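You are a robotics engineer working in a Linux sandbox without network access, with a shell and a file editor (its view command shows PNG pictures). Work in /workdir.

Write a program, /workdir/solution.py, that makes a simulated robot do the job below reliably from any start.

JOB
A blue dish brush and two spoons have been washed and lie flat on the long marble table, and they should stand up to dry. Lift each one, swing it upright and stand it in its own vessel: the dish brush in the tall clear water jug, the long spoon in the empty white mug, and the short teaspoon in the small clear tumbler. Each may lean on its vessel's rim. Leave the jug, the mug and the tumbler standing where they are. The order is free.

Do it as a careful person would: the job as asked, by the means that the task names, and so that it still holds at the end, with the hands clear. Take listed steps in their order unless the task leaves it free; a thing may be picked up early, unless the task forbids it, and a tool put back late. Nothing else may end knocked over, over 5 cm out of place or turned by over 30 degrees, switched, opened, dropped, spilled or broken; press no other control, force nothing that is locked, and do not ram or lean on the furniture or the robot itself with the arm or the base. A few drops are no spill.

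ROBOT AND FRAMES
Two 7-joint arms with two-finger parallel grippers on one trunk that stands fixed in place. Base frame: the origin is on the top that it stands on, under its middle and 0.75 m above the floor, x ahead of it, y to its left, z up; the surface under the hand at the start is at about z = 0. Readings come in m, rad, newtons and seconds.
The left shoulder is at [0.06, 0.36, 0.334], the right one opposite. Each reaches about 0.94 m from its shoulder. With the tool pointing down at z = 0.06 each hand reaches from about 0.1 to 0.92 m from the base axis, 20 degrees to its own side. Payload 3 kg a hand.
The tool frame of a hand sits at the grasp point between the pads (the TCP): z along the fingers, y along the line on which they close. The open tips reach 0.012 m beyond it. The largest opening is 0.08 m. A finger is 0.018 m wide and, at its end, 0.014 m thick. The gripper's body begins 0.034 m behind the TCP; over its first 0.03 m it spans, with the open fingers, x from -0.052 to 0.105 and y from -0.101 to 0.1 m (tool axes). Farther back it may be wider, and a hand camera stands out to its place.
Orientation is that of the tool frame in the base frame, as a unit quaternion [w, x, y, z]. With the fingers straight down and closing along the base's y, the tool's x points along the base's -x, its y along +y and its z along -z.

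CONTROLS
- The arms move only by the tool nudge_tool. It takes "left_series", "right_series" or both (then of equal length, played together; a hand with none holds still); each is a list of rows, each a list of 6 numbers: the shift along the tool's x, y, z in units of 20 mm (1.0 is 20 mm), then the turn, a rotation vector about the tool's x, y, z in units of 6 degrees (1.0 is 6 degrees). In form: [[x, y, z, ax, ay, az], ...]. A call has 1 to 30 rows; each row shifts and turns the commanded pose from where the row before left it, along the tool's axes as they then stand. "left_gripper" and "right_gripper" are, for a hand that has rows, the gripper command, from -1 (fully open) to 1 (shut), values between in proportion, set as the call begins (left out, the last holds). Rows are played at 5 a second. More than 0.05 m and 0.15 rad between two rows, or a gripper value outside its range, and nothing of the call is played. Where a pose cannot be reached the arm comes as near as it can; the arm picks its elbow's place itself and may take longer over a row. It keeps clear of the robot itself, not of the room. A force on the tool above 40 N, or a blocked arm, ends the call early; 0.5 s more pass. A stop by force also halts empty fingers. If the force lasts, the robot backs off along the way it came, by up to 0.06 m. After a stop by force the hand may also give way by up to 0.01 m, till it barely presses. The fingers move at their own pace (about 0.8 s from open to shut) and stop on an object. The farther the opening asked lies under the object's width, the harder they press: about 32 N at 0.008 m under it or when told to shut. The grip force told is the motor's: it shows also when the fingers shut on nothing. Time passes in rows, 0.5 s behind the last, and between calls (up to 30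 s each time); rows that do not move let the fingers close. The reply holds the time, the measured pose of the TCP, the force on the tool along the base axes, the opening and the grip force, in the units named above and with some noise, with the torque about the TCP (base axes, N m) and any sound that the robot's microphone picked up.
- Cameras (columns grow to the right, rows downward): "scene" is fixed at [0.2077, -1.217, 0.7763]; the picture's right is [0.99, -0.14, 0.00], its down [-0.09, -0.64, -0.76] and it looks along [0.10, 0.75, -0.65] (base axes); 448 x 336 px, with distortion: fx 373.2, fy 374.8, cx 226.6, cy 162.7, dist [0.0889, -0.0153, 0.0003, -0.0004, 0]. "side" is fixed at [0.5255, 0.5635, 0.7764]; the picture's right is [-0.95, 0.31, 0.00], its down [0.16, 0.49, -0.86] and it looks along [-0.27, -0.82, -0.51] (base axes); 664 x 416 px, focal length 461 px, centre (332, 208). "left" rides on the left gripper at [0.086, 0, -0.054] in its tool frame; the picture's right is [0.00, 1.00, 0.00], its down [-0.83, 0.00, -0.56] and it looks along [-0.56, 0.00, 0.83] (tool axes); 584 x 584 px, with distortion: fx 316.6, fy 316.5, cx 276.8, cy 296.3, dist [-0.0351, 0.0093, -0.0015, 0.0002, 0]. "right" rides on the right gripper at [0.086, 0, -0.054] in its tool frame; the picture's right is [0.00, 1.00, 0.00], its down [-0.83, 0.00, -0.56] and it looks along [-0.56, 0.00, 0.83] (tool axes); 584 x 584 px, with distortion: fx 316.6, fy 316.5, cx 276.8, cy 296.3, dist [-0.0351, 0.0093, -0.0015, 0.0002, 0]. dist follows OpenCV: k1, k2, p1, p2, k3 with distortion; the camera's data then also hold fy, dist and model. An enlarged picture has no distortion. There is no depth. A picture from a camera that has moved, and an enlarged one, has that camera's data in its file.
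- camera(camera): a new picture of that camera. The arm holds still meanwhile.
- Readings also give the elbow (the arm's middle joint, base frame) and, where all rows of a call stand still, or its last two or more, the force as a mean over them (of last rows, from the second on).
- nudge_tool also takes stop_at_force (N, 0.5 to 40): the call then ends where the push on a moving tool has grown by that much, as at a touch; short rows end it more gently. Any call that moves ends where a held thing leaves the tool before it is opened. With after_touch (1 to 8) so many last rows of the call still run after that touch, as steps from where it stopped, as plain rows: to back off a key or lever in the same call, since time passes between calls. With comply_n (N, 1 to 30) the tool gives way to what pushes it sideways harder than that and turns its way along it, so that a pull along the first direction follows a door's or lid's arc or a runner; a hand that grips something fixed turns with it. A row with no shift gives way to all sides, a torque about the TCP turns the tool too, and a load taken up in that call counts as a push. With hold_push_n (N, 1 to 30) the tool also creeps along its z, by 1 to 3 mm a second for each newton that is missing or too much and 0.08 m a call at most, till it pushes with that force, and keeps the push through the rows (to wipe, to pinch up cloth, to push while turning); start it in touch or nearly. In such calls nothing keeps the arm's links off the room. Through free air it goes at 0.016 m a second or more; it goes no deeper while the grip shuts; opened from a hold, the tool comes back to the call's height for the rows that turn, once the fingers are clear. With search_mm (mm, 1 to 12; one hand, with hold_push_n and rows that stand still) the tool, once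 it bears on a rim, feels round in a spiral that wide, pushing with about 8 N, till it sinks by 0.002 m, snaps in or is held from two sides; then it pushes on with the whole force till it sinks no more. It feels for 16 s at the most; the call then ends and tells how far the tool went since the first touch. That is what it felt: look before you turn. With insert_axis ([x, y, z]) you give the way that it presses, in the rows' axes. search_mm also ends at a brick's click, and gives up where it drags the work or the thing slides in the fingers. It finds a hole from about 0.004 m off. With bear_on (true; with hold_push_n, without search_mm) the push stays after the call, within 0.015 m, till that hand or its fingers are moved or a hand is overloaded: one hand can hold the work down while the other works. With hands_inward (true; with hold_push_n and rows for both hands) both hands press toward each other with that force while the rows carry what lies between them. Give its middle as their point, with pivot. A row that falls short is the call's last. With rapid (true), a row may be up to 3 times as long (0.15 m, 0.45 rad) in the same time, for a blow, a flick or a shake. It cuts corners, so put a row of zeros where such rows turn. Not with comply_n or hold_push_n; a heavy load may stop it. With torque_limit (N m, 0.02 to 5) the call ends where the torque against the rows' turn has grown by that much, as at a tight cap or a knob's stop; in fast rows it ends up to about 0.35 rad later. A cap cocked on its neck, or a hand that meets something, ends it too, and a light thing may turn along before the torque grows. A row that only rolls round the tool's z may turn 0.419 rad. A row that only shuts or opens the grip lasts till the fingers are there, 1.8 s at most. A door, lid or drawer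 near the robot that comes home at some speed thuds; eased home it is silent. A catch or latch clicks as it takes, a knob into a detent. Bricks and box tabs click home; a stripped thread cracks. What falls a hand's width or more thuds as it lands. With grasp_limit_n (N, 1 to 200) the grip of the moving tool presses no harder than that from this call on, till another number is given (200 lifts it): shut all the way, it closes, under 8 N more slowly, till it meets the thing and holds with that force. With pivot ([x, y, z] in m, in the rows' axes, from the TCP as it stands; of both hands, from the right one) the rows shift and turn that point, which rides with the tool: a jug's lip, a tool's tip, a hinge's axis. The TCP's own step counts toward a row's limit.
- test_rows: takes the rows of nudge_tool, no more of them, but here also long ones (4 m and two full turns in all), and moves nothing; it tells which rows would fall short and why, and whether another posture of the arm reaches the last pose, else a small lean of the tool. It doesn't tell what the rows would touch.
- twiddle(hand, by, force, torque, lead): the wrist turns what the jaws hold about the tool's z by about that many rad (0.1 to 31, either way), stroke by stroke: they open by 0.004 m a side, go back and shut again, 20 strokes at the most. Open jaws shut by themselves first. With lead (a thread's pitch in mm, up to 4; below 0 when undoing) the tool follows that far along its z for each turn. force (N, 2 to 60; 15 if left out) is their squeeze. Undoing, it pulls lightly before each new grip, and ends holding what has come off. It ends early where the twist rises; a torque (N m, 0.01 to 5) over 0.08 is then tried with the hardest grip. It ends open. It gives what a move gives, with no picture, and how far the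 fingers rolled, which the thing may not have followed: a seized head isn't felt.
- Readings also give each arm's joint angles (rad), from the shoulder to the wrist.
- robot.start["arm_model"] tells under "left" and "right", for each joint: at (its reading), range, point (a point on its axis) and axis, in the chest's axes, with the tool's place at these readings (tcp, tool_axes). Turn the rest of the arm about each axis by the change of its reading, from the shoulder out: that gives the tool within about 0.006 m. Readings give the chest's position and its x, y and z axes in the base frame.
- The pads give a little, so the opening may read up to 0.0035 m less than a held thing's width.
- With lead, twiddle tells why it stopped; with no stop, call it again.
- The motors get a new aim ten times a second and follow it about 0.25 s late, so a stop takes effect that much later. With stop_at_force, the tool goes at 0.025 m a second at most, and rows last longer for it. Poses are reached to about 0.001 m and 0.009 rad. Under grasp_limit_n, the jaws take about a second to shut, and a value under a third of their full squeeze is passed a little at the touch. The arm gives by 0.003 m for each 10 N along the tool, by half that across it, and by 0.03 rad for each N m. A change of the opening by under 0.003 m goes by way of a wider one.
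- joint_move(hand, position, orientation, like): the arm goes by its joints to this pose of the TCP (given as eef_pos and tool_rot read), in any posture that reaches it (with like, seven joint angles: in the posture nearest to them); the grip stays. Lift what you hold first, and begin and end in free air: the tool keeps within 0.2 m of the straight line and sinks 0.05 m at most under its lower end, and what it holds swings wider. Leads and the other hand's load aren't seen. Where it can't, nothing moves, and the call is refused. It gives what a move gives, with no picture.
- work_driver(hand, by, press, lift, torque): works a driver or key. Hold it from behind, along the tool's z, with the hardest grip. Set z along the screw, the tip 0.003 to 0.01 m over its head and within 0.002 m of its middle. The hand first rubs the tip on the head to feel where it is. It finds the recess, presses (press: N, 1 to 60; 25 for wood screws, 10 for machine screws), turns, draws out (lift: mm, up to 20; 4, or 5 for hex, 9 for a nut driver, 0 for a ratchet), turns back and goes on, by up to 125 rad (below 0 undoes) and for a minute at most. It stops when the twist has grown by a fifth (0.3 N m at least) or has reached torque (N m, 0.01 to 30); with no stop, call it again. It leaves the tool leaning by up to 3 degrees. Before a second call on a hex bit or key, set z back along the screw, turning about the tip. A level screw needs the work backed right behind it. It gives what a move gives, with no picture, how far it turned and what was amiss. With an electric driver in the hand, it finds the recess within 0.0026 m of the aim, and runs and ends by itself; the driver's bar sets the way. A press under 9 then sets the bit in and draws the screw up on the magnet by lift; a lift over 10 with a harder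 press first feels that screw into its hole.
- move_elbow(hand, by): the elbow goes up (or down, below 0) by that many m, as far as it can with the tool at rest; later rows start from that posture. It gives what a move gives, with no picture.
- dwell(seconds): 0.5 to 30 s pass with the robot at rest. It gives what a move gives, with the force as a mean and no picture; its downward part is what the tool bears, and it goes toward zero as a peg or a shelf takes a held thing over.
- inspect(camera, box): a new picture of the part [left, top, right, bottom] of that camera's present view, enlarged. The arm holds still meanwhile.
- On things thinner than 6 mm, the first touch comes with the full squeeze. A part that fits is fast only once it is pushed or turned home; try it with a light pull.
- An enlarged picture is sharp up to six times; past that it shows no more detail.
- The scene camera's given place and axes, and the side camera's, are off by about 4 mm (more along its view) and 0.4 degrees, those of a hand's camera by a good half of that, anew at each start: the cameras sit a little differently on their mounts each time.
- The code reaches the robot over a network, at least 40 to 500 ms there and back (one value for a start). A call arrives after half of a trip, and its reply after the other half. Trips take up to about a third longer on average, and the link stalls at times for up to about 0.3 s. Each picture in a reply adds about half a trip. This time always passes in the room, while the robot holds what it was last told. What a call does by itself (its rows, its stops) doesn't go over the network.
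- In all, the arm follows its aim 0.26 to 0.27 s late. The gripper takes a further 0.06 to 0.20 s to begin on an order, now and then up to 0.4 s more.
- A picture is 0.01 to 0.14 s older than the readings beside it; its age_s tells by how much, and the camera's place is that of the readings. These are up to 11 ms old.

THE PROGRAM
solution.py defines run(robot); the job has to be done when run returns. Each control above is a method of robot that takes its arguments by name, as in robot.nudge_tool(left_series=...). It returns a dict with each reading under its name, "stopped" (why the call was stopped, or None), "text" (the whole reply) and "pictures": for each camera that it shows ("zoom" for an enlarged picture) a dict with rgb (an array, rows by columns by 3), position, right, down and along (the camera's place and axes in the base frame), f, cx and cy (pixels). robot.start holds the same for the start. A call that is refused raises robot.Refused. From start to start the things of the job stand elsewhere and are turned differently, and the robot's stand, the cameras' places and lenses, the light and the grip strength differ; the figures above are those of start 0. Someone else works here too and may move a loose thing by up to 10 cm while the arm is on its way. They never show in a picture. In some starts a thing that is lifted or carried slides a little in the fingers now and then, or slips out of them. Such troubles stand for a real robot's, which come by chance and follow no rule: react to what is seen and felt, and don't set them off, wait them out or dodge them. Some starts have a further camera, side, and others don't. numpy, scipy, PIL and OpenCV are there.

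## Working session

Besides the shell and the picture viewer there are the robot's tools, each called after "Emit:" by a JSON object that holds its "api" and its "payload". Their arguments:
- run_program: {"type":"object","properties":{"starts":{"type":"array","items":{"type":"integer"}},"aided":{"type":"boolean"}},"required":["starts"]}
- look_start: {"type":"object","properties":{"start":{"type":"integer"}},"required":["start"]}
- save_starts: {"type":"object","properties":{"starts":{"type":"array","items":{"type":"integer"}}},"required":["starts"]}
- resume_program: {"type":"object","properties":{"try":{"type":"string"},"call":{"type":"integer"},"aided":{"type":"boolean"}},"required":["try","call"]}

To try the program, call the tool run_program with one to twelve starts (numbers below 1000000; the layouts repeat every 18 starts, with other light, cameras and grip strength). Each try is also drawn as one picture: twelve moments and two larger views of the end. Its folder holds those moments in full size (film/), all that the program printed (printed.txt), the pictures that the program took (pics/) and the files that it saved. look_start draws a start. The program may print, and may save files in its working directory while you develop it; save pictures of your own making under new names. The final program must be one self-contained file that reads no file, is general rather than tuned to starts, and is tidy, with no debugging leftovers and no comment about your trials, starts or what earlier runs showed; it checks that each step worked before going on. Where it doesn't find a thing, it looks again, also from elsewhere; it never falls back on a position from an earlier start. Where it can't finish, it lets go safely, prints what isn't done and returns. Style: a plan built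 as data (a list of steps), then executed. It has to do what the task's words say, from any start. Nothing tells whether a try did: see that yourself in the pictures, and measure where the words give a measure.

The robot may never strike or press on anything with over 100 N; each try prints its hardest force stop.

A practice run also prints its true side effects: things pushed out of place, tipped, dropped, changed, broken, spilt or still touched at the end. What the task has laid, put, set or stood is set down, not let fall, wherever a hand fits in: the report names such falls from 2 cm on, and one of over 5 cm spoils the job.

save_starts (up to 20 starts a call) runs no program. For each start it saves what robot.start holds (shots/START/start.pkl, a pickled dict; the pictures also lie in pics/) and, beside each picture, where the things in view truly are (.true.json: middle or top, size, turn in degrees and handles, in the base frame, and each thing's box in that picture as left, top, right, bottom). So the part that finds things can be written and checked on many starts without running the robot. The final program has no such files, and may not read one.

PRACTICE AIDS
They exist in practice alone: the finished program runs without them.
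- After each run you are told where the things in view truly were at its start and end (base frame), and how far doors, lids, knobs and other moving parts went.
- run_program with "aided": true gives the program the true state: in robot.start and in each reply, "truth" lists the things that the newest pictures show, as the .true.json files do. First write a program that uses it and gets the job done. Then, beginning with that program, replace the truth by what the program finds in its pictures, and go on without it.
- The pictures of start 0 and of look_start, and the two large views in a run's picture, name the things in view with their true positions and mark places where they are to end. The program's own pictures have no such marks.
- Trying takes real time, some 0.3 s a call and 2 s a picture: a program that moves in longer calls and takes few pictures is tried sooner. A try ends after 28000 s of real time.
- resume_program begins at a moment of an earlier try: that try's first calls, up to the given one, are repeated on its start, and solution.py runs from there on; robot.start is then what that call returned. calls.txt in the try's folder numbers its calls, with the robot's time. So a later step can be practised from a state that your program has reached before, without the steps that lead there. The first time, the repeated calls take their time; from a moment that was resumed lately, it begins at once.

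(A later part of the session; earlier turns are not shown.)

```bash
cd /workdir; cat src/cam.py src/things.py src/room.py src/sight.py src/eyes_truth.py
```

```text
# ---------------------------------------------------------------- cameras
class View:
    """One picture with the place and lens of its camera."""

    def __init__(self, picture):
        self.rgb = np.asarray(picture['rgb'])
        self.eye = np.array(picture['position'], float)
        self.axes = Rotation.from_matrix(np.array([picture[k] for k in ('right', 'down', 'along')], float).T).as_matrix()
        self.focal = np.array([picture['f'], picture.get('fy', picture['f'])], float)
        self.centre = np.array([picture['cx'], picture['cy']], float)
        self.dist = np.array(picture.get('dist', np.zeros(5)), float)

    def project(self, points):
        local = (np.asarray(points) - self.eye) @ self.axes
        depth = np.maximum(local[..., 2], 1e-3)
        x, y = local[..., 0] / depth, local[..., 1] / depth
        k1, k2, p1, p2, k3 = self.dist
        r2 = np.minimum(x * x + y * y, 2.5)
        radial = 1 + r2 * (k1 + r2 * (k2 + r2 * k3))
        bent = np.stack([x * radial + 2 * p1 * x * y + p2 * (r2 + 2 * x * x),
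                         y * radial + 2 * p2 * x * y + p1 * (r2 + 2 * y * y)], -1)
        return np.where(local[..., 2:] > 1e-3, np.clip(bent * self.focal + self.centre, -3e4, 3e4), -1e4)

    def rays(self, pixels):
        matrix = np.array([[self.focal[0], 0, self.centre[0]], [0, self.focal[1], self.centre[1]], [0, 0, 1]])
        flat = cv2.undistortPoints(np.reshape(pixels, (-1, 1, 2)).astype(float), matrix, self.dist).reshape(-1, 2)
        return np.c_[flat, np.ones(len(flat))] @ self.axes.T

    def on_level(self, pixels, height):
        rays = self.rays(pixels)
        return self.eye + rays * ((height - self.eye[2]) / rays[:, 2:])
# ---------------------------------------------------------------- the things of the job
# A utensil's frame: x toward its bowl or head, z up as it lies, the origin on the table under its middle.
# spine: place along x, half width, height of the middle, half thickness. grips: distances from the handle's end, best first.
Utensil = namedtuple('Utensil', 'spine grips opening')
SPOON_SPINE = np.array([
    (-0.0945, 0.003, 0.003, 0.002), (-0.090, 0.0057, 0.003, 0.002), (-0.070, 0.0057, 0.003, 0.002), (-0.050, 0.0052, 0.005, 0.002),
    (-0.030, 0.0045, 0.009, 0.002), (0.000, 0.0035, 0.015, 0.002), (0.025, 0.0028, 0.017, 0.002), (0.032, 0.004, 0.015, 0.002),
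    (0.037, 0.0105, 0.012, 0.004), (0.046, 0.0168, 0.009, 0.006), (0.062, 0.0197, 0.007, 0.007), (0.078, 0.0165, 0.009, 0.006),
    (0.089, 0.0100, 0.012, 0.003), (0.0945, 0.002, 0.014, 0.002)])
BRUSH_SPINE = np.array([
    (-0.124, 0.004, 0.007, 0.004), (-0.115, 0.011, 0.007, 0.007), (-0.080, 0.012, 0.009, 0.008), (-0.045, 0.011, 0.014, 0.008),
    (0.000, 0.009, 0.024, 0.007), (0.025, 0.008, 0.029, 0.006), (0.050, 0.009, 0.033, 0.006), (0.075, 0.011, 0.033, 0.006),
    (0.084, 0.019, 0.020, 0.019), (0.099, 0.025, 0.020, 0.019), (0.114, 0.019, 0.020, 0.019), (0.124, 0.005, 0.015, 0.012)])
UTENSILS = {'dish brush': Utensil(BRUSH_SPINE, (0.027, 0.019), 0.046),
            'spoon': Utensil(SPOON_SPINE, (0.06, 0.046, 0.032), 0.036),
            'teaspoon': Utensil(SPOON_SPINE * 0.74, (0.037, 0.028, 0.018), 0.032)}
# Heights of the rim and the floor, radii of the opening and the body, the handle's reach from the axis.
Vessel = namedtuple('Vessel', 'top floor inner outer handle')
VESSELS = {'water jug': Vessel(0.21, 0.008, 0.047, 0.061, 0.115), 'mug': Vessel(0.095, 0.01, 0.036, 0.04, 0.078),
           'tumbler': Vessel(0.092, 0.014, 0.036, 0.04, 0.0)}
HOMES = {'teaspoon': 'tumbler', 'spoon': 'mug', 'dish brush': 'water jug'}
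RAKE = 'dish brush'
Spot = namedtuple('Spot', 'centre yaw')


def length_of(name):
    return np.ptp(UTENSILS[name].spine[:, 0])


def section(name, back):
    """A utensil's middle line, half width and half thickness at this distance from its handle's end."""
    spine = UTENSILS[name].spine
    along = spine[0, 0] + np.asarray(back)
    wide, high, thick = (np.interp(along, spine[:, 0], spine[:, k]) for k in (1, 2, 3))
    return np.stack([along, 0 * along, high], -1), wide, thick


def sections(name, count):
    return section(name, np.linspace(0, length_of(name), count))


def solids_of(name, spot):
    if name in VESSELS:
        vessel = VESSELS[name]
        wall = block(spot.centre, vessel.top, vessel.outer, hole=vessel.inner)
        if spot.yaw is None or not vessel.handle:
            return [wall, block(spot.centre, 0.9 * vessel.top, max(vessel.handle, vessel.outer))]
        reach = (vessel.handle - 0.012) / 2
        return [wall, block(spot.centre, 0.85 * vessel.top, vessel.outer),
                block(spot.centre + reach * heading(spot.yaw), 0.9 * vessel.top, 0.012, (reach, 0), spot.yaw)]
    spine = UTENSILS[name].spine
    return [block(spot.centre, (spine[:, 2] + spine[:, 3]).max(), spine[:, 1].max(), (0.8 * spine[-1, 0], 0), spot.yaw)]


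def stood_solid(name, vessel, centre):
    """What a utensil can take up in its vessel, whichever way it leans."""
    slant = np.hypot(vessel.top - vessel.floor, 1.5 * vessel.inner)
    return block(centre, vessel.floor + length_of(name), vessel.inner * (1.5 * length_of(name) / slant - 0.5))


# ---------------------------------------------------------------- the table
class Table:
    """The table stands in a corner: one wall along its far side, the other beyond its left end."""
    HALF = np.array([0.38, 0.7])

    def __init__(self, centre):
        self.centre = np.array([centre[0], centre[1], 0.0])
        self.facing = 1.0 if centre[0] > 0 else -1.0
        corners = self.place(np.array([[-1.2, -1.2], self.HALF + [0.028, 0.15]]))
        self.bounds = corners.min(0), corners.max(0) + 0.95 * UP

    def place(self, local):
        """From the table's own axes, x toward the wall and y toward the corner, to the base frame."""
        return self.centre + self.facing * np.pad(np.asarray(local, float), [(0, 0)] * (np.ndim(local) - 1) + [(0, 1)])

    def local(self, points):
        return self.facing * (np.asarray(points) - self.centre)[..., :2]

    def inset(self, points):
        return (self.HALF - np.abs(self.local(points))).min(-1)

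    def cells(self, size):
        x, y = (np.arange(size / 2 - half, half, size) for half in self.HALF)
        return self.place(np.stack(np.meshgrid(x, y), -1).reshape(-1, 2))


# ---------------------------------------------------------------- pictures of the table
def pedestal(y):
    """Clouds of points whose outlines cover an arm's fixed foot."""
    plate = np.array([(x, side * half, z) for x, half in ((-0.154, 0.06), (-0.09, 0.095), (0.045, 0.095), (0.072, 0.05))
                      for side in (-1, 1) for z in (0, 0.02)])
    hump = np.array([(-0.15, side * 0.05, z) for side in (-1, 1) for z in (0.0, 0.07)])
    column = ring(0.062, 12)
    return [cloud + [0.06, y, 0] for cloud in (plate, np.vstack([hump, column, column + 0.14 * UP]), np.vstack([column, column + 0.26 * UP]))]


FIXTURES = pedestal(-0.36) + pedestal(0.36) + [np.vstack([ring(0.046, 14), ring(0.046, 14) + 0.04 * UP]),
                                               np.vstack([ring(0.022, 8), ring(0.022, 8) + 0.09 * UP]),
                                               np.array([(x, y, z) for x in (-0.128, 0.08) for y in (-0.034, 0.034) for z in (0.07, 0.105)])]
BASES = np.array([(x, y, z, r) for y in (-0.36, 0.36) for x, z, r in ((0.06, 0.05, 0.07), (0.06, 0.14, 0.062), (-0.02, 0.05, 0.07))]
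                 + [(*p, r) for a, b, r in MAST for p in np.linspace(a, b, int(np.linalg.norm(np.subtract(a, b)) / r / 1.2) + 1)])


class Sight(View):
    """A picture, in shades that do not depend on the light, with the parts that the robot hides."""

    def __init__(self, picture, camera, state):
        super().__init__(picture)
        self.shown = 1 - self.robot_outline(camera, state).astype(np.float32)
        smooth = np.log(cv2.GaussianBlur(self.rgb.astype(np.float32), (0, 0), 0.7) + 6)
        self.light = smooth.mean(-1)
        tint = cv2.GaussianBlur(smooth[..., :2] - smooth[..., 1:], (0, 0), 1.0)
        usable = tint[(self.light > np.median(self.light)) & (self.rgb.max(-1) < 250)]
        self.tint = tint - np.median(usable[usable.sum(1) < np.percentile(usable.sum(1), 45)], 0)

    def robot_outline(self, camera, state):
        mask = np.zeros(self.rgb.shape[:2], np.uint8)
        clouds = list(FIXTURES)
        balls = [np.c_[np.linspace(*MAST[0][:2], 60), np.full(60, 0.021)]]
        for arm in OTHER:
            q, width = state[arm + '_joint angles'], state[arm + '_grip_width']
            parts = BALLS[BALLS[:, 0] < 6] if arm == camera else np.vstack([BALLS, finger_balls(width)])
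            balls.append(np.c_[ball_places(arm, q, parts)[0], parts[:, 4] + 0.006])
            if arm == camera:
                mask[int(0.905 * len(mask)):] = 1
                rot, pos = self.axes @ CAMERA_AXES.T, self.eye - self.axes @ CAMERA_AXES.T @ CAMERA_PLACE
                for levels in (((0.013, 0, 0.016), (-0.013, 0, 0.018)), ((-0.012, 0.006, 0.018), (-0.036, 0.012, 0.032))):
                    clouds += [pos + np.array([(x, side * (width / 2 + y), z) for z, *ys in levels for y in ys for x in (-0.011, 0.011)]) @ rot.T
                               for side in (-1, 1)]
        balls, (rows, columns) = np.vstack(balls), mask.shape
        rays = unit(self.rays(grid_of((1.5, 1.5), (columns, rows), 4)[..., :2]))
        far = np.linalg.norm(balls[:, :3] - self.eye, axis=1)
        off = np.arccos(np.clip(rays @ unit(balls[:, :3] - self.eye).T, -1, 1)) - np.arcsin(np.minimum(balls[:, 3] / far, 1))
        mask[cv2.resize(off.min(1).reshape(len(range(2, rows + 1, 4)), -1), (columns, rows)) < 0] = 1
        for cloud in clouds:
            ahead = cloud[(cloud - self.eye) @ self.axes[:, 2] > 0.01]
            if len(ahead) > 2:
                cv2.fillConvexPoly(mask, cv2.convexHull(self.project(ahead).round().astype(np.int32)), 1)
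        return mask

    def sample(self, layer, points):
        """The values of a layer of this picture where these points appear; zero outside."""
        pixels = self.project(points).astype(np.float32)
        flat = np.pad(pixels.reshape(-1, 2), ((0, -(pixels.size // 2) % 1024), (0, 0))).reshape(-1, 1024, 2)
        values = cv2.remap(layer, flat, None, cv2.INTER_LINEAR)
        return values.reshape(-1, *layer.shape[2:])[:pixels.size // 2].reshape(pixels.shape[:-1] + layer.shape[2:])


def grid_of(low, high, step, height=0.0):
    x, y = np.meshgrid(np.arange(low[0], high[0], step), np.arange(low[1], high[1], step))
    return np.stack([x, y, np.full_like(x, height)], -1)


def find_table(sights):
    """Lays the table's outline where the pictures show most marble inside it and least round it."""
    step = 0.01
    cells = grid_of((-0.9, -1.5), (0.9, 1.5), step)
    votes, weights = 0, 0.3
    for sight in sights:
        marble = np.clip((0.28 - np.linalg.norm(sight.tint, axis=-1)) / 0.08, -1, 1)
        weight = sight.sample(sight.shown, cells) * (sight.eye[2] / np.linalg.norm(cells - sight.eye, axis=-1)) ** 2
        votes, weights = votes + weight * sight.sample(marble, cells), weights + weight
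    evidence = (votes / weights).astype(np.float32)
    size = np.round(2 * Table.HALF / step).astype(int)
    inside, around = (cv2.boxFilter(evidence, -1, tuple(size + rim), normalize=False, borderType=cv2.BORDER_CONSTANT) for rim in (1, 17))
    score = 2 * inside - around
    score[(np.abs(cells[..., :2]) > Table.HALF - [0.05, 0.4]).any(-1)] = -np.inf
    return Table(cells.reshape(-1, 3)[score.argmax()])


def find_boxes(sights, table):
    """Solids for the boxes: where every picture shows the orange of their lids at a lid's height."""
    step, top = 0.005, 0.09
    cells = grid_of(table.centre[:2] - Table.HALF, table.centre[:2] + Table.HALF, step, top)
    votes, weights = 0, 0.2
    for sight in sights:
        orange = ((sight.tint[..., 0] > 0.12) & (sight.tint[..., 1] > 0.3)).astype(np.float32)
        weight = sight.sample(sight.shown, cells) * ((sight.eye[2] - top) / np.linalg.norm(cells - sight.eye, axis=-1)) ** 3
        votes, weights = votes + weight * sight.sample(orange, cells), weights + weight
    lids = cv2.morphologyEx((votes > 0.62 * weights).astype(np.uint8), cv2.MORPH_OPEN, np.ones((4, 4)))
    solids = []
    for outline in cv2.findContours(lids, cv2.RETR_EXTERNAL, cv2.CHAIN_APPROX_SIMPLE)[0]:
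        centre, size, angle = cv2.minAreaRect(outline)
        if min(size) * step > 0.05:
            solids.append(block(cells[0, 0, :2] + step * np.array(centre), top + 0.004, 0, step * (np.array(size) + 1) / 2, np.radians(angle)))
    return solids


class Eyes:
    def __init__(s, robot): s.robot = robot; s.all = []
    def sight(s, picture, camera, state):
        import inspect
        s.all.append(dict(n=LOG['n'], camera=camera, why=[f.function for f in inspect.stack()[1:5]], task=LOG.get('task'), picture={k: v for k, v in picture.items() if k != 'rgb'}, state={k: v for k, v in state.items() if k not in ('pictures', 'truth', 'text', 'arm_model')}, truth=dict(LOG['truth'])))
        cv2.imwrite('s%03d.png' % (len(s.all) - 1), np.asarray(picture['rgb'])[..., ::-1]); pickle.dump(s.all, open('sights.pkl', 'wb')); return Sight(picture, camera, state)
    def boxes(s, sights, table):
        note('boxes', [np.r_[table.local(b[:3]), b[4:]] for b in find_boxes(sights, table)].__len__())
        return [block(table.place([0.12, -0.02]), 0.095, 0, (0.116, 0.066), np.radians(-93)), block(table.place([0.295, 0.05]), 0.095, 0, (0.116, 0.066), np.radians(-88))]
    def find(s, name, sights=None, table=None):
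        t = LOG['truth'][name]; a = np.radians(t['yaw'])
        return Spot(np.array(t['centre']) * [1, 1, 0] - heading(a) * {'water jug': 0.025, 'mug': 0.017}.get(name, 0), a)
    def refind(s, name, sight, old): return s.find(name)
    def seat(s, name, sight, pose, old):
        t = LOG['truth'][name]; R, p = pose; c = R.T @ (t['centre'] - p); h = R.T @ (t['handles'][0] - p)
        cz, hu, hz = {'spoon': (0.009, -0.026, 0.008), 'teaspoon': (0.007, -0.019, 0.007), 'dish brush': (0.02, -0.065, 0.013)}[name]
        def miss(x):
            H = inverse(seat_hold(name, Seat(x[0], x[1], 0, old.pivot + [x[2], 0, 0])))
            return np.r_[H[1] + H[0] @ [0, 0, cz] - c, H[1] + H[0] @ [hu, 0, hz] - h, 0.3 * x[2]]
        from scipy.optimize import least_squares
        x = least_squares(miss, [old.back, old.pitch, 0]).x
        note('seat', name, 'back %.3f pitch %.1f x %.4f' % (x[0], np.degrees(x[1]), x[2]), 'y %.4f' % c[1], 'tilt', t['tilt'])
        return Seat(x[0], x[1], 0.0, old.pivot + [x[2], 0, 0])
```

```bash
cd /workdir; cat src/job.py
```

```text
# ---------------------------------------------------------------- the job
FOLDED = np.array([0, -0.7, 0, 2.25, 0, 1.55, 0])
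EMPTY = 0.0006
BRINK = 0.13  # nothing is lifted nearer to the table's edge than this
Pick = namedtuple('Pick', 'cost arm grasp way')
Goal = namedtuple('Goal', 'cost spot skims')
Shift = namedtuple('Shift', 'cost pick way spot skims')


class Scene:
    """What is known of the things, and the ways that it leaves the arms."""

    def __init__(self, rig):
        self.rig, self.table, self.clutter = rig, None, []
        self.spots, self.stood, self.failed = {}, {}, {arm: [] for arm in OTHER}
        self.arms, self.parks, self.arm, self.held = [], {}, None, None

    def solids(self, without):
        found = [solid for name, spot in self.spots.items() if name not in without for solid in solids_of(name, spot)]
        return found + self.clutter + list(self.stood.values())

    def space(self, arm, without=(), width=None, load=None):
        other = self.rig.q(OTHER[arm]) if arm == self.arm else self.parks[OTHER[arm]]
        return Space(arm, self.rig.q(arm), other, self.table, self.solids(without), width or self.rig.width(arm), load, self.failed[arm])

    def choose_parks(self):
        """Ranks the arms by their nearness to the work, and finds each a posture out of the way."""
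        work = self.table.place([0, -0.25])
        self.arms = sorted(OTHER, key=lambda arm: np.linalg.norm(SHOULDER * MIRROR[arm] - work))
        for self.arm in self.arms:
            q = FOLDED + np.outer(np.linspace(-2.6, 2.6, 27), np.eye(7)[0])
            places = ball_places(self.arm, q, BALLS[BALLS[:, 0] >= 2])[..., :2]
            away = np.min([np.linalg.norm(places - point[:2], axis=-1) for point in (work, 0 * UP)], (0, 2)) - 0.02 * np.abs(q[:, 0]) + 1
            self.parks[self.arm] = q[np.argmax(np.where(self.space(self.arm).gap(q, TRAVEL) > 0, away, 0))]

    def picks(self, arm, name, grasps, height, most):
        """Ways for an arm to come down on a utensil with one of these grasps, best first."""
        space = self.space(arm, [name], UTENSILS[name].opening)
        options = descents(space, name, self.spots[name], grasps, height)
        return [Pick(way.cost, arm, options[way.index][2], way) for way in clear_ways(space, options, CLOSE, most=most)]

    def inset(self, name, spot):
        return self.table.inset(spot.centre + np.outer([-0.35, 0.35], length_of(name) * heading(spot.yaw))).min()

    def lifting_pick(self, able, name):
        picks = (pick for arm, grasps in able.items() for pick in self.picks(arm, name, grasps, lift_height(name), 18))
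        return next((pick for pick in picks if pick.cost < 10), None)

    def placing(self, arm, name, seat, onward=False):
        """The best way for an arm to stand a utensil in its vessel, with its stance, or None. Onward: from where the hand is."""
        vessel, centre, space = VESSELS[HOMES[name]], self.spots[HOMES[name]].centre, self.space(arm, [name], UTENSILS[name].opening)
        options = [(placing_path(seat_hold(name, seat), vessel, stance, centre), cost, stance) for stance, cost in stances(name, vessel, centre, self.table.bounds)]
        if onward:
            aim = self.rig.aim[arm]
            options = [([aim, *path[1:]], cost + 30 * apart(aim, path[0]), stance) for path, cost, stance in options if apart(aim, path[0]) < 0.04]
        ways = clear_ways(space, options, CLOSE / (1 + onward), space.q if onward else None)
        return (ways[0], options[ways[0].index][2]) if ways else None

    def able_grips(self, name):
        """The arms and the places on its handle by which a utensil can be stood in its vessel."""
        return ((arm, back) for arm in self.arms for back in UTENSILS[name].grips
                if self.placing(arm, name, seat_of(name, lifting_grasps(name)[0]._replace(back=back))))

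    def able_grasps(self, name):
        grips = list(self.able_grips(name))
        return {arm: [grasp for grasp in lifting_grasps(name) if (arm, grasp.back) in grips] for arm, _ in grips}

    def bars(self, name):
        """Whether this utensil, once it stands, would leave no way to the vessel of another."""
        others = [other for other in HOMES if other != name and other not in self.stood and any(self.able_grips(other))]
        self.stood[name] = stood_solid(name, VESSELS[HOMES[name]], self.spots[HOMES[name]].centre)
        barred = not all(any(self.able_grips(other)) for other in others)
        del self.stood[name]
        return barred

    def clearance(self, name, moves, turns):
        """For moves of a lying utensil: its gap to all else along the way, and the room for a hand over it at the end."""
        here, share, along = self.spots[name], np.linspace(0, 1, 13)[:, None, None], sections(name, 7)[0][:, :1]
        points = (here.centre + share * moves)[:, :, None] + along * heading(here.yaw + share[..., 0] * turns)[:, :, None]
        clear = np.min([block_distance(points, solid) for solid in self.solids([name, self.held])] + [self.table.inset(points) + 0.01]
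                       + [rod_distance(points, *MAST[3][:2]) - MAST[3][2]], (0, 3))
        return clear, np.min([rod_distance(points[-1] + 0.09 * UP, a, b) - radius for a, b, radius in FEET + MAST[2:]], (0, 2))

    def free_spots(self, able, name):
        """Clear spots round a utensil; those where one of these arms could lift it are the cheapest."""
        here = self.spots[name]
        moves = np.vstack([0 * UP] + [ring(far, 12 if far < 0.15 else 20) for far in (0.04, 0.08, 0.12, 0.17, 0.23, 0.31)])
        moves, turns = np.repeat(moves, 15, 0), np.tile(np.radians(np.arange(-175, 176, 25)), len(moves))
        clear, room = self.clearance(name, moves, turns)
        usable = np.flatnonzero((clear[-1] > 0.03) & (room > -0.01))
        costs = 8 * np.linalg.norm(moves, axis=1) + 0.7 * np.abs(turns) + 40 * np.clip(0.06 - np.minimum(clear[-1], room + 0.02), 0, 0.1)
        skims = clear.min(0) >= np.minimum(clear[0] - 0.002, 0.028)
        goals = [Goal(costs[i] + 3 * (not skims[i]), here._replace(centre=here.centre + moves[i], yaw=here.yaw + turns[i]), skims[i]) for i in usable]
        costs = np.array([goal.cost for goal in goals])
        totals = np.full(len(goals), np.inf)
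        for arm, grasps in able.items():
            paths = [plumb_path(name, grasps[0], goal.spot, lift_height(name)) for goal in goals]
            for way in clear_ways(self.space(arm, [name], UTENSILS[name].opening), list(zip(paths, costs + 2 * self.arms.index(arm))), 0.012, most=80):
                totals[way.index] = min(totals[way.index], way.cost)
        brink = np.array([np.interp(self.inset(name, goal.spot), [0, BRINK, BRINK + 0.01, BRINK + 0.06], [16, 6, 1, 0]) for goal in goals])
        places = np.c_[8 * moves, 0.7 * heading(turns)][usable]
        onward = (2 * cross_distance(places, places) + totals - costs + brink).min(1, initial=20)
        totals = np.where(np.isfinite(totals), totals, 25 + 0.5 * costs + onward) + brink
        return [goals[i]._replace(cost=totals[i]) for i in np.argsort(totals)[:150]]

    def layings(self, arm, name, grasp, goals, height):
        """Ways for an arm that holds a utensil in this grasp to lay it at one of these goals."""
        options = [(plumb_path(name, grasp, goal.spot, height), goal.cost) for goal in goals]
        return clear_ways(self.space(arm, [name], UTENSILS[name].opening), options, CLOSE, most=1)

    def shifting(self, able, name):
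        """A pick anywhere on a utensil, and a way to take it to a better spot: skimming the table if it can be."""
        picks = [pick._replace(cost=pick.cost + 2 * rank) for rank, arm in enumerate(self.arms)
                 for pick in self.picks(arm, name, shifting_grasps(name), HOVER, 120)]
        kinds = {}
        for pick in sorted(picks, key=lambda pick: pick.cost):
            kinds.setdefault((pick.arm, *np.round(pick.way.first / 1.2), round(pick.grasp.tilt * 2), round(pick.grasp.back / 0.04)), pick)
        goals = [goal for goal in self.free_spots(able, name) if apart(lying(goal.spot), lying(self.spots[name])) > 0.008]
        near, options = [goal for goal in goals if goal.skims], []
        for pick in list(kinds.values())[:25] if goals else []:
            if any(shift.cost < pick.cost + goals[0].cost + 1 for shift in options):
                break
            skims = [(skim_path(pick.way.poses[-1], grasp_hold(name, settled(pick.grasp)), goal.spot), goal.cost) for goal in near]
            ways = clear_ways(self.space(pick.arm, [name], UTENSILS[name].opening), skims, CLOSE, pick.way.last, 1)
            options += [Shift(pick.cost + way.cost, pick, way, near[way.index].spot, True) for way in ways]
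            if 0.38 < pick.grasp.back / length_of(name) < 0.5 and abs(pick.grasp.skew) < 0.3:
                ways = self.layings(pick.arm, name, pick.grasp, goals, 1.5 * HOVER)
                options += [Shift(pick.cost + way.cost + 6, pick, way, goals[way.index].spot, False) for way in ways]
        return min(options, key=lambda shift: shift.cost, default=None)

    def pulls(self, name):
        """Straight moves that take a utensil into the open without touching other things, with their costs."""
        moves = np.vstack([ring(far, 16) for far in (0.08, 0.12, 0.16)])
        clear, room = self.clearance(name, moves, np.zeros(len(moves)))
        costs = 40 * (np.clip(0.08 - clear[-1], 0, 1) + np.clip(0.1 - room, 0, 1)) + 10 * np.linalg.norm(moves, axis=1)
        return [(moves[i], costs[i]) for i in np.argsort(costs) if clear[:, i].min() > min(clear[0, i] - 0.003, 0.022) and room[i] > -0.01]

    def dragging(self, name):
        """An arm and a way for it to draw a utensil into the open with one fingertip, or None."""
        options, pulls = [], self.pulls(name)[:6]
        for arm in self.arms:
            space = self.space(arm, [name], WIDE_OPEN)
            drags = [(drag_path(pose, move), cost) for pose in pressings(space, name, self.spots[name], self.rig.rng) for move, cost in pulls]
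            options += [(way, arm) for way in clear_ways(space, drags, CLOSE)]
        return min(options, key=lambda option: option[0].cost, default=None)

    def raking(self, name, seat):
        """A way for the working arm to draw a utensil into the open with the head of the brush that it holds, or None."""
        spot, hold = self.spots[name], seat_hold(RAKE, seat)
        pulls = [(move, cost + 4 * (unit(move) @ heading(spot.yaw)) ** 2) for move, cost in self.pulls(name) if abs(unit(move) @ heading(spot.yaw)) < 0.7]
        rakes = [(rake_path(hold, spot, move, *np.radians([turn, slope, roll])), cost + abs(turn) / 25 + (65 - slope) / 15 + abs(roll) / 60)
                 for (move, cost), turn, slope, roll in product(pulls[:8], (0, -25, 25, -50, 50), (65, 55, 45), (0, -40, 40, -90, 90, 180))]
        return next(iter(clear_ways(self.space(self.arm, [name, RAKE], load=load_of(RAKE, seat)), rakes, 2 * CLOSE)), None)

    def seen_from(self, q, cells):
        """How well the working hand's camera sees each cell of the table in each posture."""
        axes, origins = link_frames(self.arm, q)
        eye = origins[:, 7] + axes[:, 7] @ CAMERA_PLACE
        ray = cells - eye[:, None]
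        local, far = ray @ (axes[:, 7] @ CAMERA_AXES), np.linalg.norm(ray, axis=-1)
        across, down = local[..., 0] / np.maximum(local[..., 2], 1e-3), local[..., 1] / np.maximum(local[..., 2], 1e-3)
        inside = (np.abs(across) < 0.78) & (down > -0.8) & (down < np.where(np.abs(across) < 0.25, 0.55, 0.2))
        arms = [np.c_[ball_places(OTHER[self.arm], self.rig.q(OTHER[self.arm]), BALLS)[0], BALLS[:, 4]], BASES]
        own = BALLS[BALLS[:, 0] <= 4]
        for k, places in enumerate(ball_places(self.arm, q, own)):
            balls = np.vstack(arms + [np.c_[places, own[:, 4]]])
            offset = balls[:, :3] - eye[k]
            along = np.clip(unit(ray[k]) @ offset.T, 0, far[k][:, None])
            inside[k] &= (dot(offset, offset) - 2 * along * (unit(ray[k]) @ offset.T) + along ** 2 > balls[:, 3] ** 2).all(1)
        return inside * np.clip((0.8 - far) / 0.3, 0, 1) * np.clip(4 * (-ray[..., 2] / far - 0.6), 0, 1)

    def lookout(self, space, cells, need):
        """The posture from which the hand camera sees most of the cells that need a look, and how well it sees each."""
        rng, count = self.rig.rng, 500
        target = cells[rng.choice(len(cells), count, p=need / need.sum())]
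        eye = target + np.c_[rng.normal(0, 0.09, (count, 2)), rng.uniform(0.34, 0.5, count)]
        rot, pos = camera_pose(eye, target + np.c_[rng.normal(0, 0.06, (count, 2)), np.zeros(count)], heading(rng.uniform(0, 2 * np.pi, count)))
        q = postures(self.arm, rot, pos, ROLLS).reshape(count, -1, 7)
        effort = np.where(slack(q) > 0.2, np.linalg.norm(q - space.q, axis=-1), np.inf)
        q, effort = q[np.arange(count), effort.argmin(1)], effort.min(1)
        keep = np.argsort(effort)[:min(250, np.isfinite(effort).sum())]
        keep = keep[space.gap(q[keep], TRAVEL) > 0]
        if not len(keep):
            raise Setback('there is no place to look from')
        seen = self.seen_from(q[keep], cells)
        best = np.argmax(seen @ need / (1 + 0.12 * effort[keep]))
        return q[keep[best]], seen[best]


class Job:
    """The steps of the job. Each checks what it did, and raises a Setback if that is not as planned."""

    def __init__(self, robot):
        self.rig, self.eyes = Rig(robot), Eyes(robot)
        self.scene = Scene(self.rig)
        self.seat = self.pick = self.stance = None
        self.retreat, self.doubted, self.put_off, self.stuck = [], set(), Counter(), set()

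    # ------------------------------------------------------------ moving
    @property
    def arm(self):
        return self.scene.arm

    @property
    def held(self):
        return self.scene.held

    def space(self):
        return self.scene.space(self.arm, [self.held], load=load_of(self.held, self.seat) if self.held else None)

    def use(self, arm):
        """Makes this the working arm, with the other one folded away."""
        self.scene.arm = OTHER[arm]
        if np.abs(self.rig.q(self.arm) - self.scene.parks[self.arm]).max() > 0.2:
            self.travel(self.scene.parks[self.arm])
        self.scene.arm = arm

    def travel(self, q):
        self.rig.travel(self.space(), q, self.check)

    def move(self, poses, step=0.02, **options):
        self.check(self.rig.slide(self.arm, poses, step, **options))

    def check(self, stopped=None):
        """What was held has to be in the hand still, and a move has to have come to its end."""
        if self.held and (self.rig.width(self.arm) < EMPTY or 'left the tool' in (self.rig.state['stopped'] or '')):
            name, self.scene.held = self.held, None
            self.doubted.add(name)
            self.scene.spots[name] = self.scene.spots[name]._replace(centre=self.rig.pose(self.arm)[1] * [1, 1, 0])
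            raise Setback(f'the {name} slipped out of the fingers')
        if stopped:
            raise Setback(f'the {self.arm} hand did not get through: {stopped}')

    def feel_down(self, pose, early, late):
        """Lowers the tool to this pose and on till it touches; tells how far above the pose that was, or None."""
        before = np.inf
        for high, step in ((early, 0.005), (-late, 0.0015)):
            while self.rig.slide(self.arm, [shifted(pose, high * UP)], step, stop_at_force=3):
                self.check()
                height = self.rig.pose(self.arm)[1][2] - pose[1][2]
                if abs(height) < 0.0015 or height > before - 0.0015:
                    return height
                before = height
        return None

    def back_off(self):
        """Takes the hand back along its way in, from where it now is; straight up if there is none."""
        poses, self.retreat = self.retreat, []
        height = self.rig.aim[self.arm][1][2]
        poses = [shifted(self.rig.aim[self.arm], HOVER * UP)] if poses is None else [pose for pose in poses if pose[1][2] > height]
        if poses:
            self.move(poses, 0.015)

    def let_go(self, opening):
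        self.scene.held = None
        self.rig.grip(self.arm, opening)
        self.back_off()

    # ------------------------------------------------------------ looking
    def look(self):
        return self.eyes.sight(self.rig.picture(self.arm), self.arm, self.rig.state)

    def go_and_look(self, cells, need):
        """Takes the hand camera to where it sees most of the cells that need a look, and lessens their need."""
        q, seen = self.scene.lookout(self.space(), cells, need)
        self.travel(q)
        need *= 1 - 0.7 * seen
        return self.look()

    def survey(self):
        """Finds the table, the things of the job and what else stands in the way."""
        scene = self.scene
        sights = [self.eyes.sight(picture, camera, self.rig.state) for camera, picture in self.rig.state['pictures'].items()]
        scene.table = find_table(sights)
        scene.clutter = [block(scene.table.place([0.18, 0]), 0.24, 0, Table.HALF - [0.18, 0])]
        scene.choose_parks()
        self.use(scene.arms[0])
        cells = scene.table.cells(0.05)
        need = np.interp(scene.table.local(cells)[:, 1], [0.1, 0.35], [1, 0.1])
        for count in range(6):
            sights.append(self.go_and_look(cells, need))
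        scene.table = find_table(sights)
        scene.clutter = self.eyes.boxes(sights, scene.table) + [block(scene.table.place([0.16, 0.5]), 0.27, 0, (0.22, 0.22))]
        for name in [*UTENSILS, *VESSELS]:
            scene.spots[name] = self.eyes.find(name, sights, scene.table)

    def search(self, name):
        """Looks for a thing anew, first round where it last was."""
        cells = self.scene.table.cells(0.04)
        last = self.scene.spots[name].centre
        need = 0.01 + np.exp(-np.linalg.norm(cells - last, axis=1) ** 2 / 0.03)
        sights = [self.go_and_look(cells, need) for _ in range(2)]
        self.scene.spots[name] = self.eyes.find(name, sights, self.scene.table)
        self.doubted.discard(name)

    def recheck(self, name, sight, tolerance):
        """A thing has to be where it was; tells the small move from where it was thought to be."""
        old, new = self.scene.spots[name], self.eyes.refind(name, sight, self.scene.spots[name])
        self.scene.spots[name] = new or old
        if new is None or np.linalg.norm(new.centre - old.centre) > tolerance or (name in UTENSILS and np.cos(new.yaw - old.yaw) < 0.985):
            self.doubted.add(name)
            raise Setback(f'the {name} is not where it was')
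        return compose(lying(new), inverse(lying(old))) if name in UTENSILS else new.centre - old.centre

    def measure_seat(self, sight):
        seat = self.eyes.seat(self.held, sight, self.rig.pose(self.arm), self.seat)
        if seat is None:
            raise Setback(f'the {self.held} is not seen in the hand')
        self.seat = seat

    # ------------------------------------------------------------ handling
    def follow_up(self, way, onward=()):
        self.scene.failed[self.arm].append(way.first)
        self.travel(way.first)
        if not self.rig.reaches(self.arm, [*way.poses, *onward]):
            raise Setback(f'the {self.arm} hand cannot follow its way')

    def approach(self, arm, way, opening, onward=()):
        """Takes the opened hand to the start of a way that it can follow. Till a grip succeeds, the posture counts as a poor one."""
        self.use(arm)
        self.rig.grip(arm, opening)
        self.follow_up(way, onward)

    def take(self, name, pick, onward=()):
        """Goes down to a lying utensil and grips it."""
        poses = pick.way.poses
        self.approach(pick.arm, pick.way, UTENSILS[name].opening, onward)
        if apart(poses[0], poses[2]) > 0.02:
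            self.recheck(name, self.look(), 0.02)
            self.retreat = poses[:1]
            self.move(poses[1:3])
        change = self.recheck(name, self.look(), 0.015)
        poses = [compose(change, pose) for pose in poses]
        self.retreat = poses[-2::-1]
        self.move(poses[2:5], 0.005, stop_at_force=4)
        touch = self.feel_down(poses[-1], 0.003, 0)
        self.doubted.add(name)
        if touch is not None and touch > 0.0025:
            raise Setback(f'the fingers came down on something beside the {name}')
        self.recheck(name, self.look(), 0.008)
        self.rig.grip(self.arm, 0)
        note('width', self.rig.width(self.arm), touch)
        if self.rig.width(self.arm) < EMPTY:
            raise Setback(f'the fingers shut beside the {name}')
        self.scene.failed[self.arm].pop()
        self.doubted.discard(name)
        self.scene.held, self.seat = name, seat_of(name, pick.grasp)

    def lay(self, way, spot, slope=0.0):
        """Lays the held utensil at a spot; where it slopes, its low end first."""
        name, rest = self.held, way.poses[-1]
        self.travel(way.first)
        reach = length_of(name) - self.seat.back
        arc = [reach * (np.sin(angle) * UP + (1 - np.cos(angle)) * heading(spot.yaw)) for angle in np.linspace(slope, 0, 5)]
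        self.rig.slide(self.arm, [shifted(rest, by + 0.002 * UP) for by in [arc[0] + 0.03 * UP, *arc]], 0.005, stop_at_force=8)
        self.scene.spots[name], self.retreat = spot, way.poses[-2::-1]
        self.let_go(UTENSILS[name].opening)

    def drag(self, name, way, arm):
        """Sets a fingertip on a utensil that cannot be gripped where it lies, and draws it out."""
        note('drag', arm, name, way.cost, way.poses[3][1], way.poses[3][0][2], way.poses[-2][1] - way.poses[3][1])
        self.approach(arm, way, WIDE_OPEN)
        change = self.recheck(name, self.look(), 0.015)
        _, near, above, press, _, end, clear = (compose(change, pose) for pose in way.poses)
        self.retreat = [near, clear]
        self.move([near, above], 0.01)
        touch = self.feel_down(press, 0.004, 0.015)
        note('touch', touch)
        self.doubted.add(name)
        if touch is None:
            raise Setback(f'the fingertip did not come down on the {name}')
        self.retreat = None
        self.move([shifted(pose, (touch - 0.001) * UP) for pose in (press, end)], 0.005, stop_at_force=15)
        self.retreat = [clear]
        self.back_off()

    def shift(self, name, shift):
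        """Grips a utensil and lays it at a better spot."""
        note('shift', shift.pick.arm, name, shift.pick.grasp, 'skim' if shift.skims else 'HIGH', shift.spot, shift.cost)
        path = shift.way.poses
        self.take(name, shift.pick, path[1:-3:2] if shift.skims else [])
        if shift.skims:
            self.retreat = None
            self.move([shifted(self.rig.aim[self.arm], SKIM * UP), *path[1:-3]], 0.012)
            self.rig.slide(self.arm, path[-3:-2], 0.002, stop_at_force=3)
            self.scene.spots[name], self.retreat = shift.spot, path[-2:]
            self.let_go(UTENSILS[name].opening)
        else:
            self.back_off()
            self.lay(shift.way, shift.spot)
        self.recheck(name, self.look(), 0.03)

    def make_room(self, name, vessel):
        """Finds a way to grip a utensil near its handle's end, moving it first to where there is one."""
        self.stuck.discard(name)
        if self.put_off[name] < 4 and self.scene.bars(name):
            self.put_off[name] += 1
            raise NoRoom(f'the {name} would stand in the way of another')
        for _ in range(6):
            for thing in sorted(self.doubted):
                self.search(thing)
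            able = self.scene.able_grasps(name)
            if not able:
                raise NoRoom(f'neither hand can get over the {vessel}')
            self.pick = self.scene.lifting_pick(able, name)
            if self.pick and self.scene.inset(name, self.scene.spots[name]) > BRINK:
                return
            shift = self.scene.shifting(able, name)
            if self.pick and not (shift and shift.skims and self.scene.inset(name, shift.spot) > self.scene.inset(name, self.scene.spots[name]) + 0.02):
                return
            if shift and shift.cost > 24 and not self.put_off[name]:
                self.put_off[name] += 1
                raise NoRoom(f'the {name} is better left till there is more room')
            if shift and shift.pick.cost < 12:
                self.shift(name, shift)
            elif drag := self.scene.dragging(name):
                self.drag(name, *drag)
            else:
                self.stuck.add(name)
                break
        raise NoRoom(f'there is no room to lift the {name}')

    def lift(self, name, vessel):
        """Grips a utensil near its handle's end and raises it."""
        note('lift', self.pick.arm, name, self.pick.grasp, self.pick.cost)
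        self.take(name, self.pick)
        self.back_off()
        self.measure_seat(self.look())

    def rake(self, *_):
        """With the head of the held brush, draws out whatever lies where no finger gets at it."""
        for name in sorted(self.stuck - {RAKE}):
            for _ in range(4):
                way = self.scene.raking(name, self.seat)
                if not way:
                    break
                note('rake', self.arm, name, way.cost, way.poses[2][1], way.poses[2][0][2], way.poses[-2][1] - way.poses[2][1])
                self.follow_up(way)
                self.recheck(name, self.look(), 0.015)
                self.doubted.add(name)
                self.retreat = None
                self.move(way.poses[1:], 0.007, stop_at_force=6)
                self.retreat = []
                self.search(name)
                if self.scene.clearance(name, np.zeros((1, 3)), np.zeros(1))[1][0] > 0.03:
                    break
            self.stuck.discard(name)

    def path(self, vessel):
        return placing_path(seat_hold(self.held, self.seat), VESSELS[vessel], self.stance, self.scene.spots[vessel].centre)

    def bring(self, name, vessel):
        """Carries the held utensil to above its vessel, and makes sure of both."""
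        for _ in range(4):
            if vessel in self.doubted:
                self.search(vessel)
            found = self.scene.placing(self.arm, name, self.seat)
            if not found:
                raise Setback(f'there is no room for the hand over the {vessel}')
            note('place', found[0].cost)
            self.scene.failed[self.arm].append(found[0].first)
            self.travel(found[0].first)
            sight = self.look()
            self.measure_seat(sight)
            self.recheck(vessel, sight, 0.15)
            found = self.scene.placing(self.arm, name, self.seat, onward=True)
            if found and self.rig.reaches(self.arm, found[0].poses[1:]):
                self.stance = found[1]
                return
        raise Setback(f'the {name} cannot be brought in line with the {vessel}')

    def lower(self, name, vessel):
        """Swings the held utensil upright and lets it down onto the vessel's floor."""
        _, over, inside, floor, *_ = self.path(vessel)
        self.move([over])
        self.retreat = [over]
        if self.feel_down(inside, 0, 0) is not None:
            raise Setback(f'the {name} met something at the rim of the {vessel}')
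        self.recheck(vessel, self.look(), 0.01)
        touch = self.feel_down(floor, 0.01, 0.015)
        note('floor', touch)
        self.check()
        if touch is None:
            raise Setback(f'the {name} did not meet the floor of the {vessel}')
        self.seat = self.seat._replace(back=self.seat.back - touch - 0.001)

    def release(self, name, vessel):
        """Leans the utensil toward the rim and leaves it there."""
        *_, floor, leaning, half, clear = self.path(vessel)
        self.move([floor])
        self.rig.slide(self.arm, [leaning], 0.005, stop_at_force=3)
        self.retreat = [half, clear]
        del self.scene.spots[name]
        self.scene.stood[name] = stood_solid(name, VESSELS[vessel], self.scene.spots[vessel].centre)
        self.let_go(UTENSILS[name].opening)
        self.look()

    def put_down(self):
        """Lays the held utensil on a free part of the table."""
        name, (back, pitch, *_) = self.held, self.seat
        side = 1 if pitch > -np.pi / 4 else -1
        grasp = Grasp(0, back, min(np.pi / 2 - side * pitch, np.pi / 4), side, 0.0)
        goals = self.scene.free_spots(self.scene.able_grasps(name), name)
        ways = self.scene.layings(self.arm, name, grasp, goals, 1.5 * HOVER if balanced(name, back) else lift_height(name))
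        if not ways:
            raise Setback(f'there is no room to put the {name} down')
        self.lay(ways[0], goals[ways[0].index].spot, np.pi / 2 - grasp.tilt - side * pitch)
        self.doubted.add(name)

    def recover(self, keep):
        """Gets the hand clear after a setback; what it holds is kept if it is this thing, or else put down."""
        if self.held and self.rig.pose(self.arm)[1][2] > HOVER and (self.retreat is not None):
            self.rig.grip(self.arm, 0)
            self.back_off()
            if self.held != keep or balanced(self.held, self.seat.back):
                self.put_down()
        else:
            if self.held:
                self.doubted.add(self.held)
            self.let_go(max(self.rig.width(self.arm), min(self.rig.width(self.arm) + 0.024, UTENSILS[RAKE].opening)))
```

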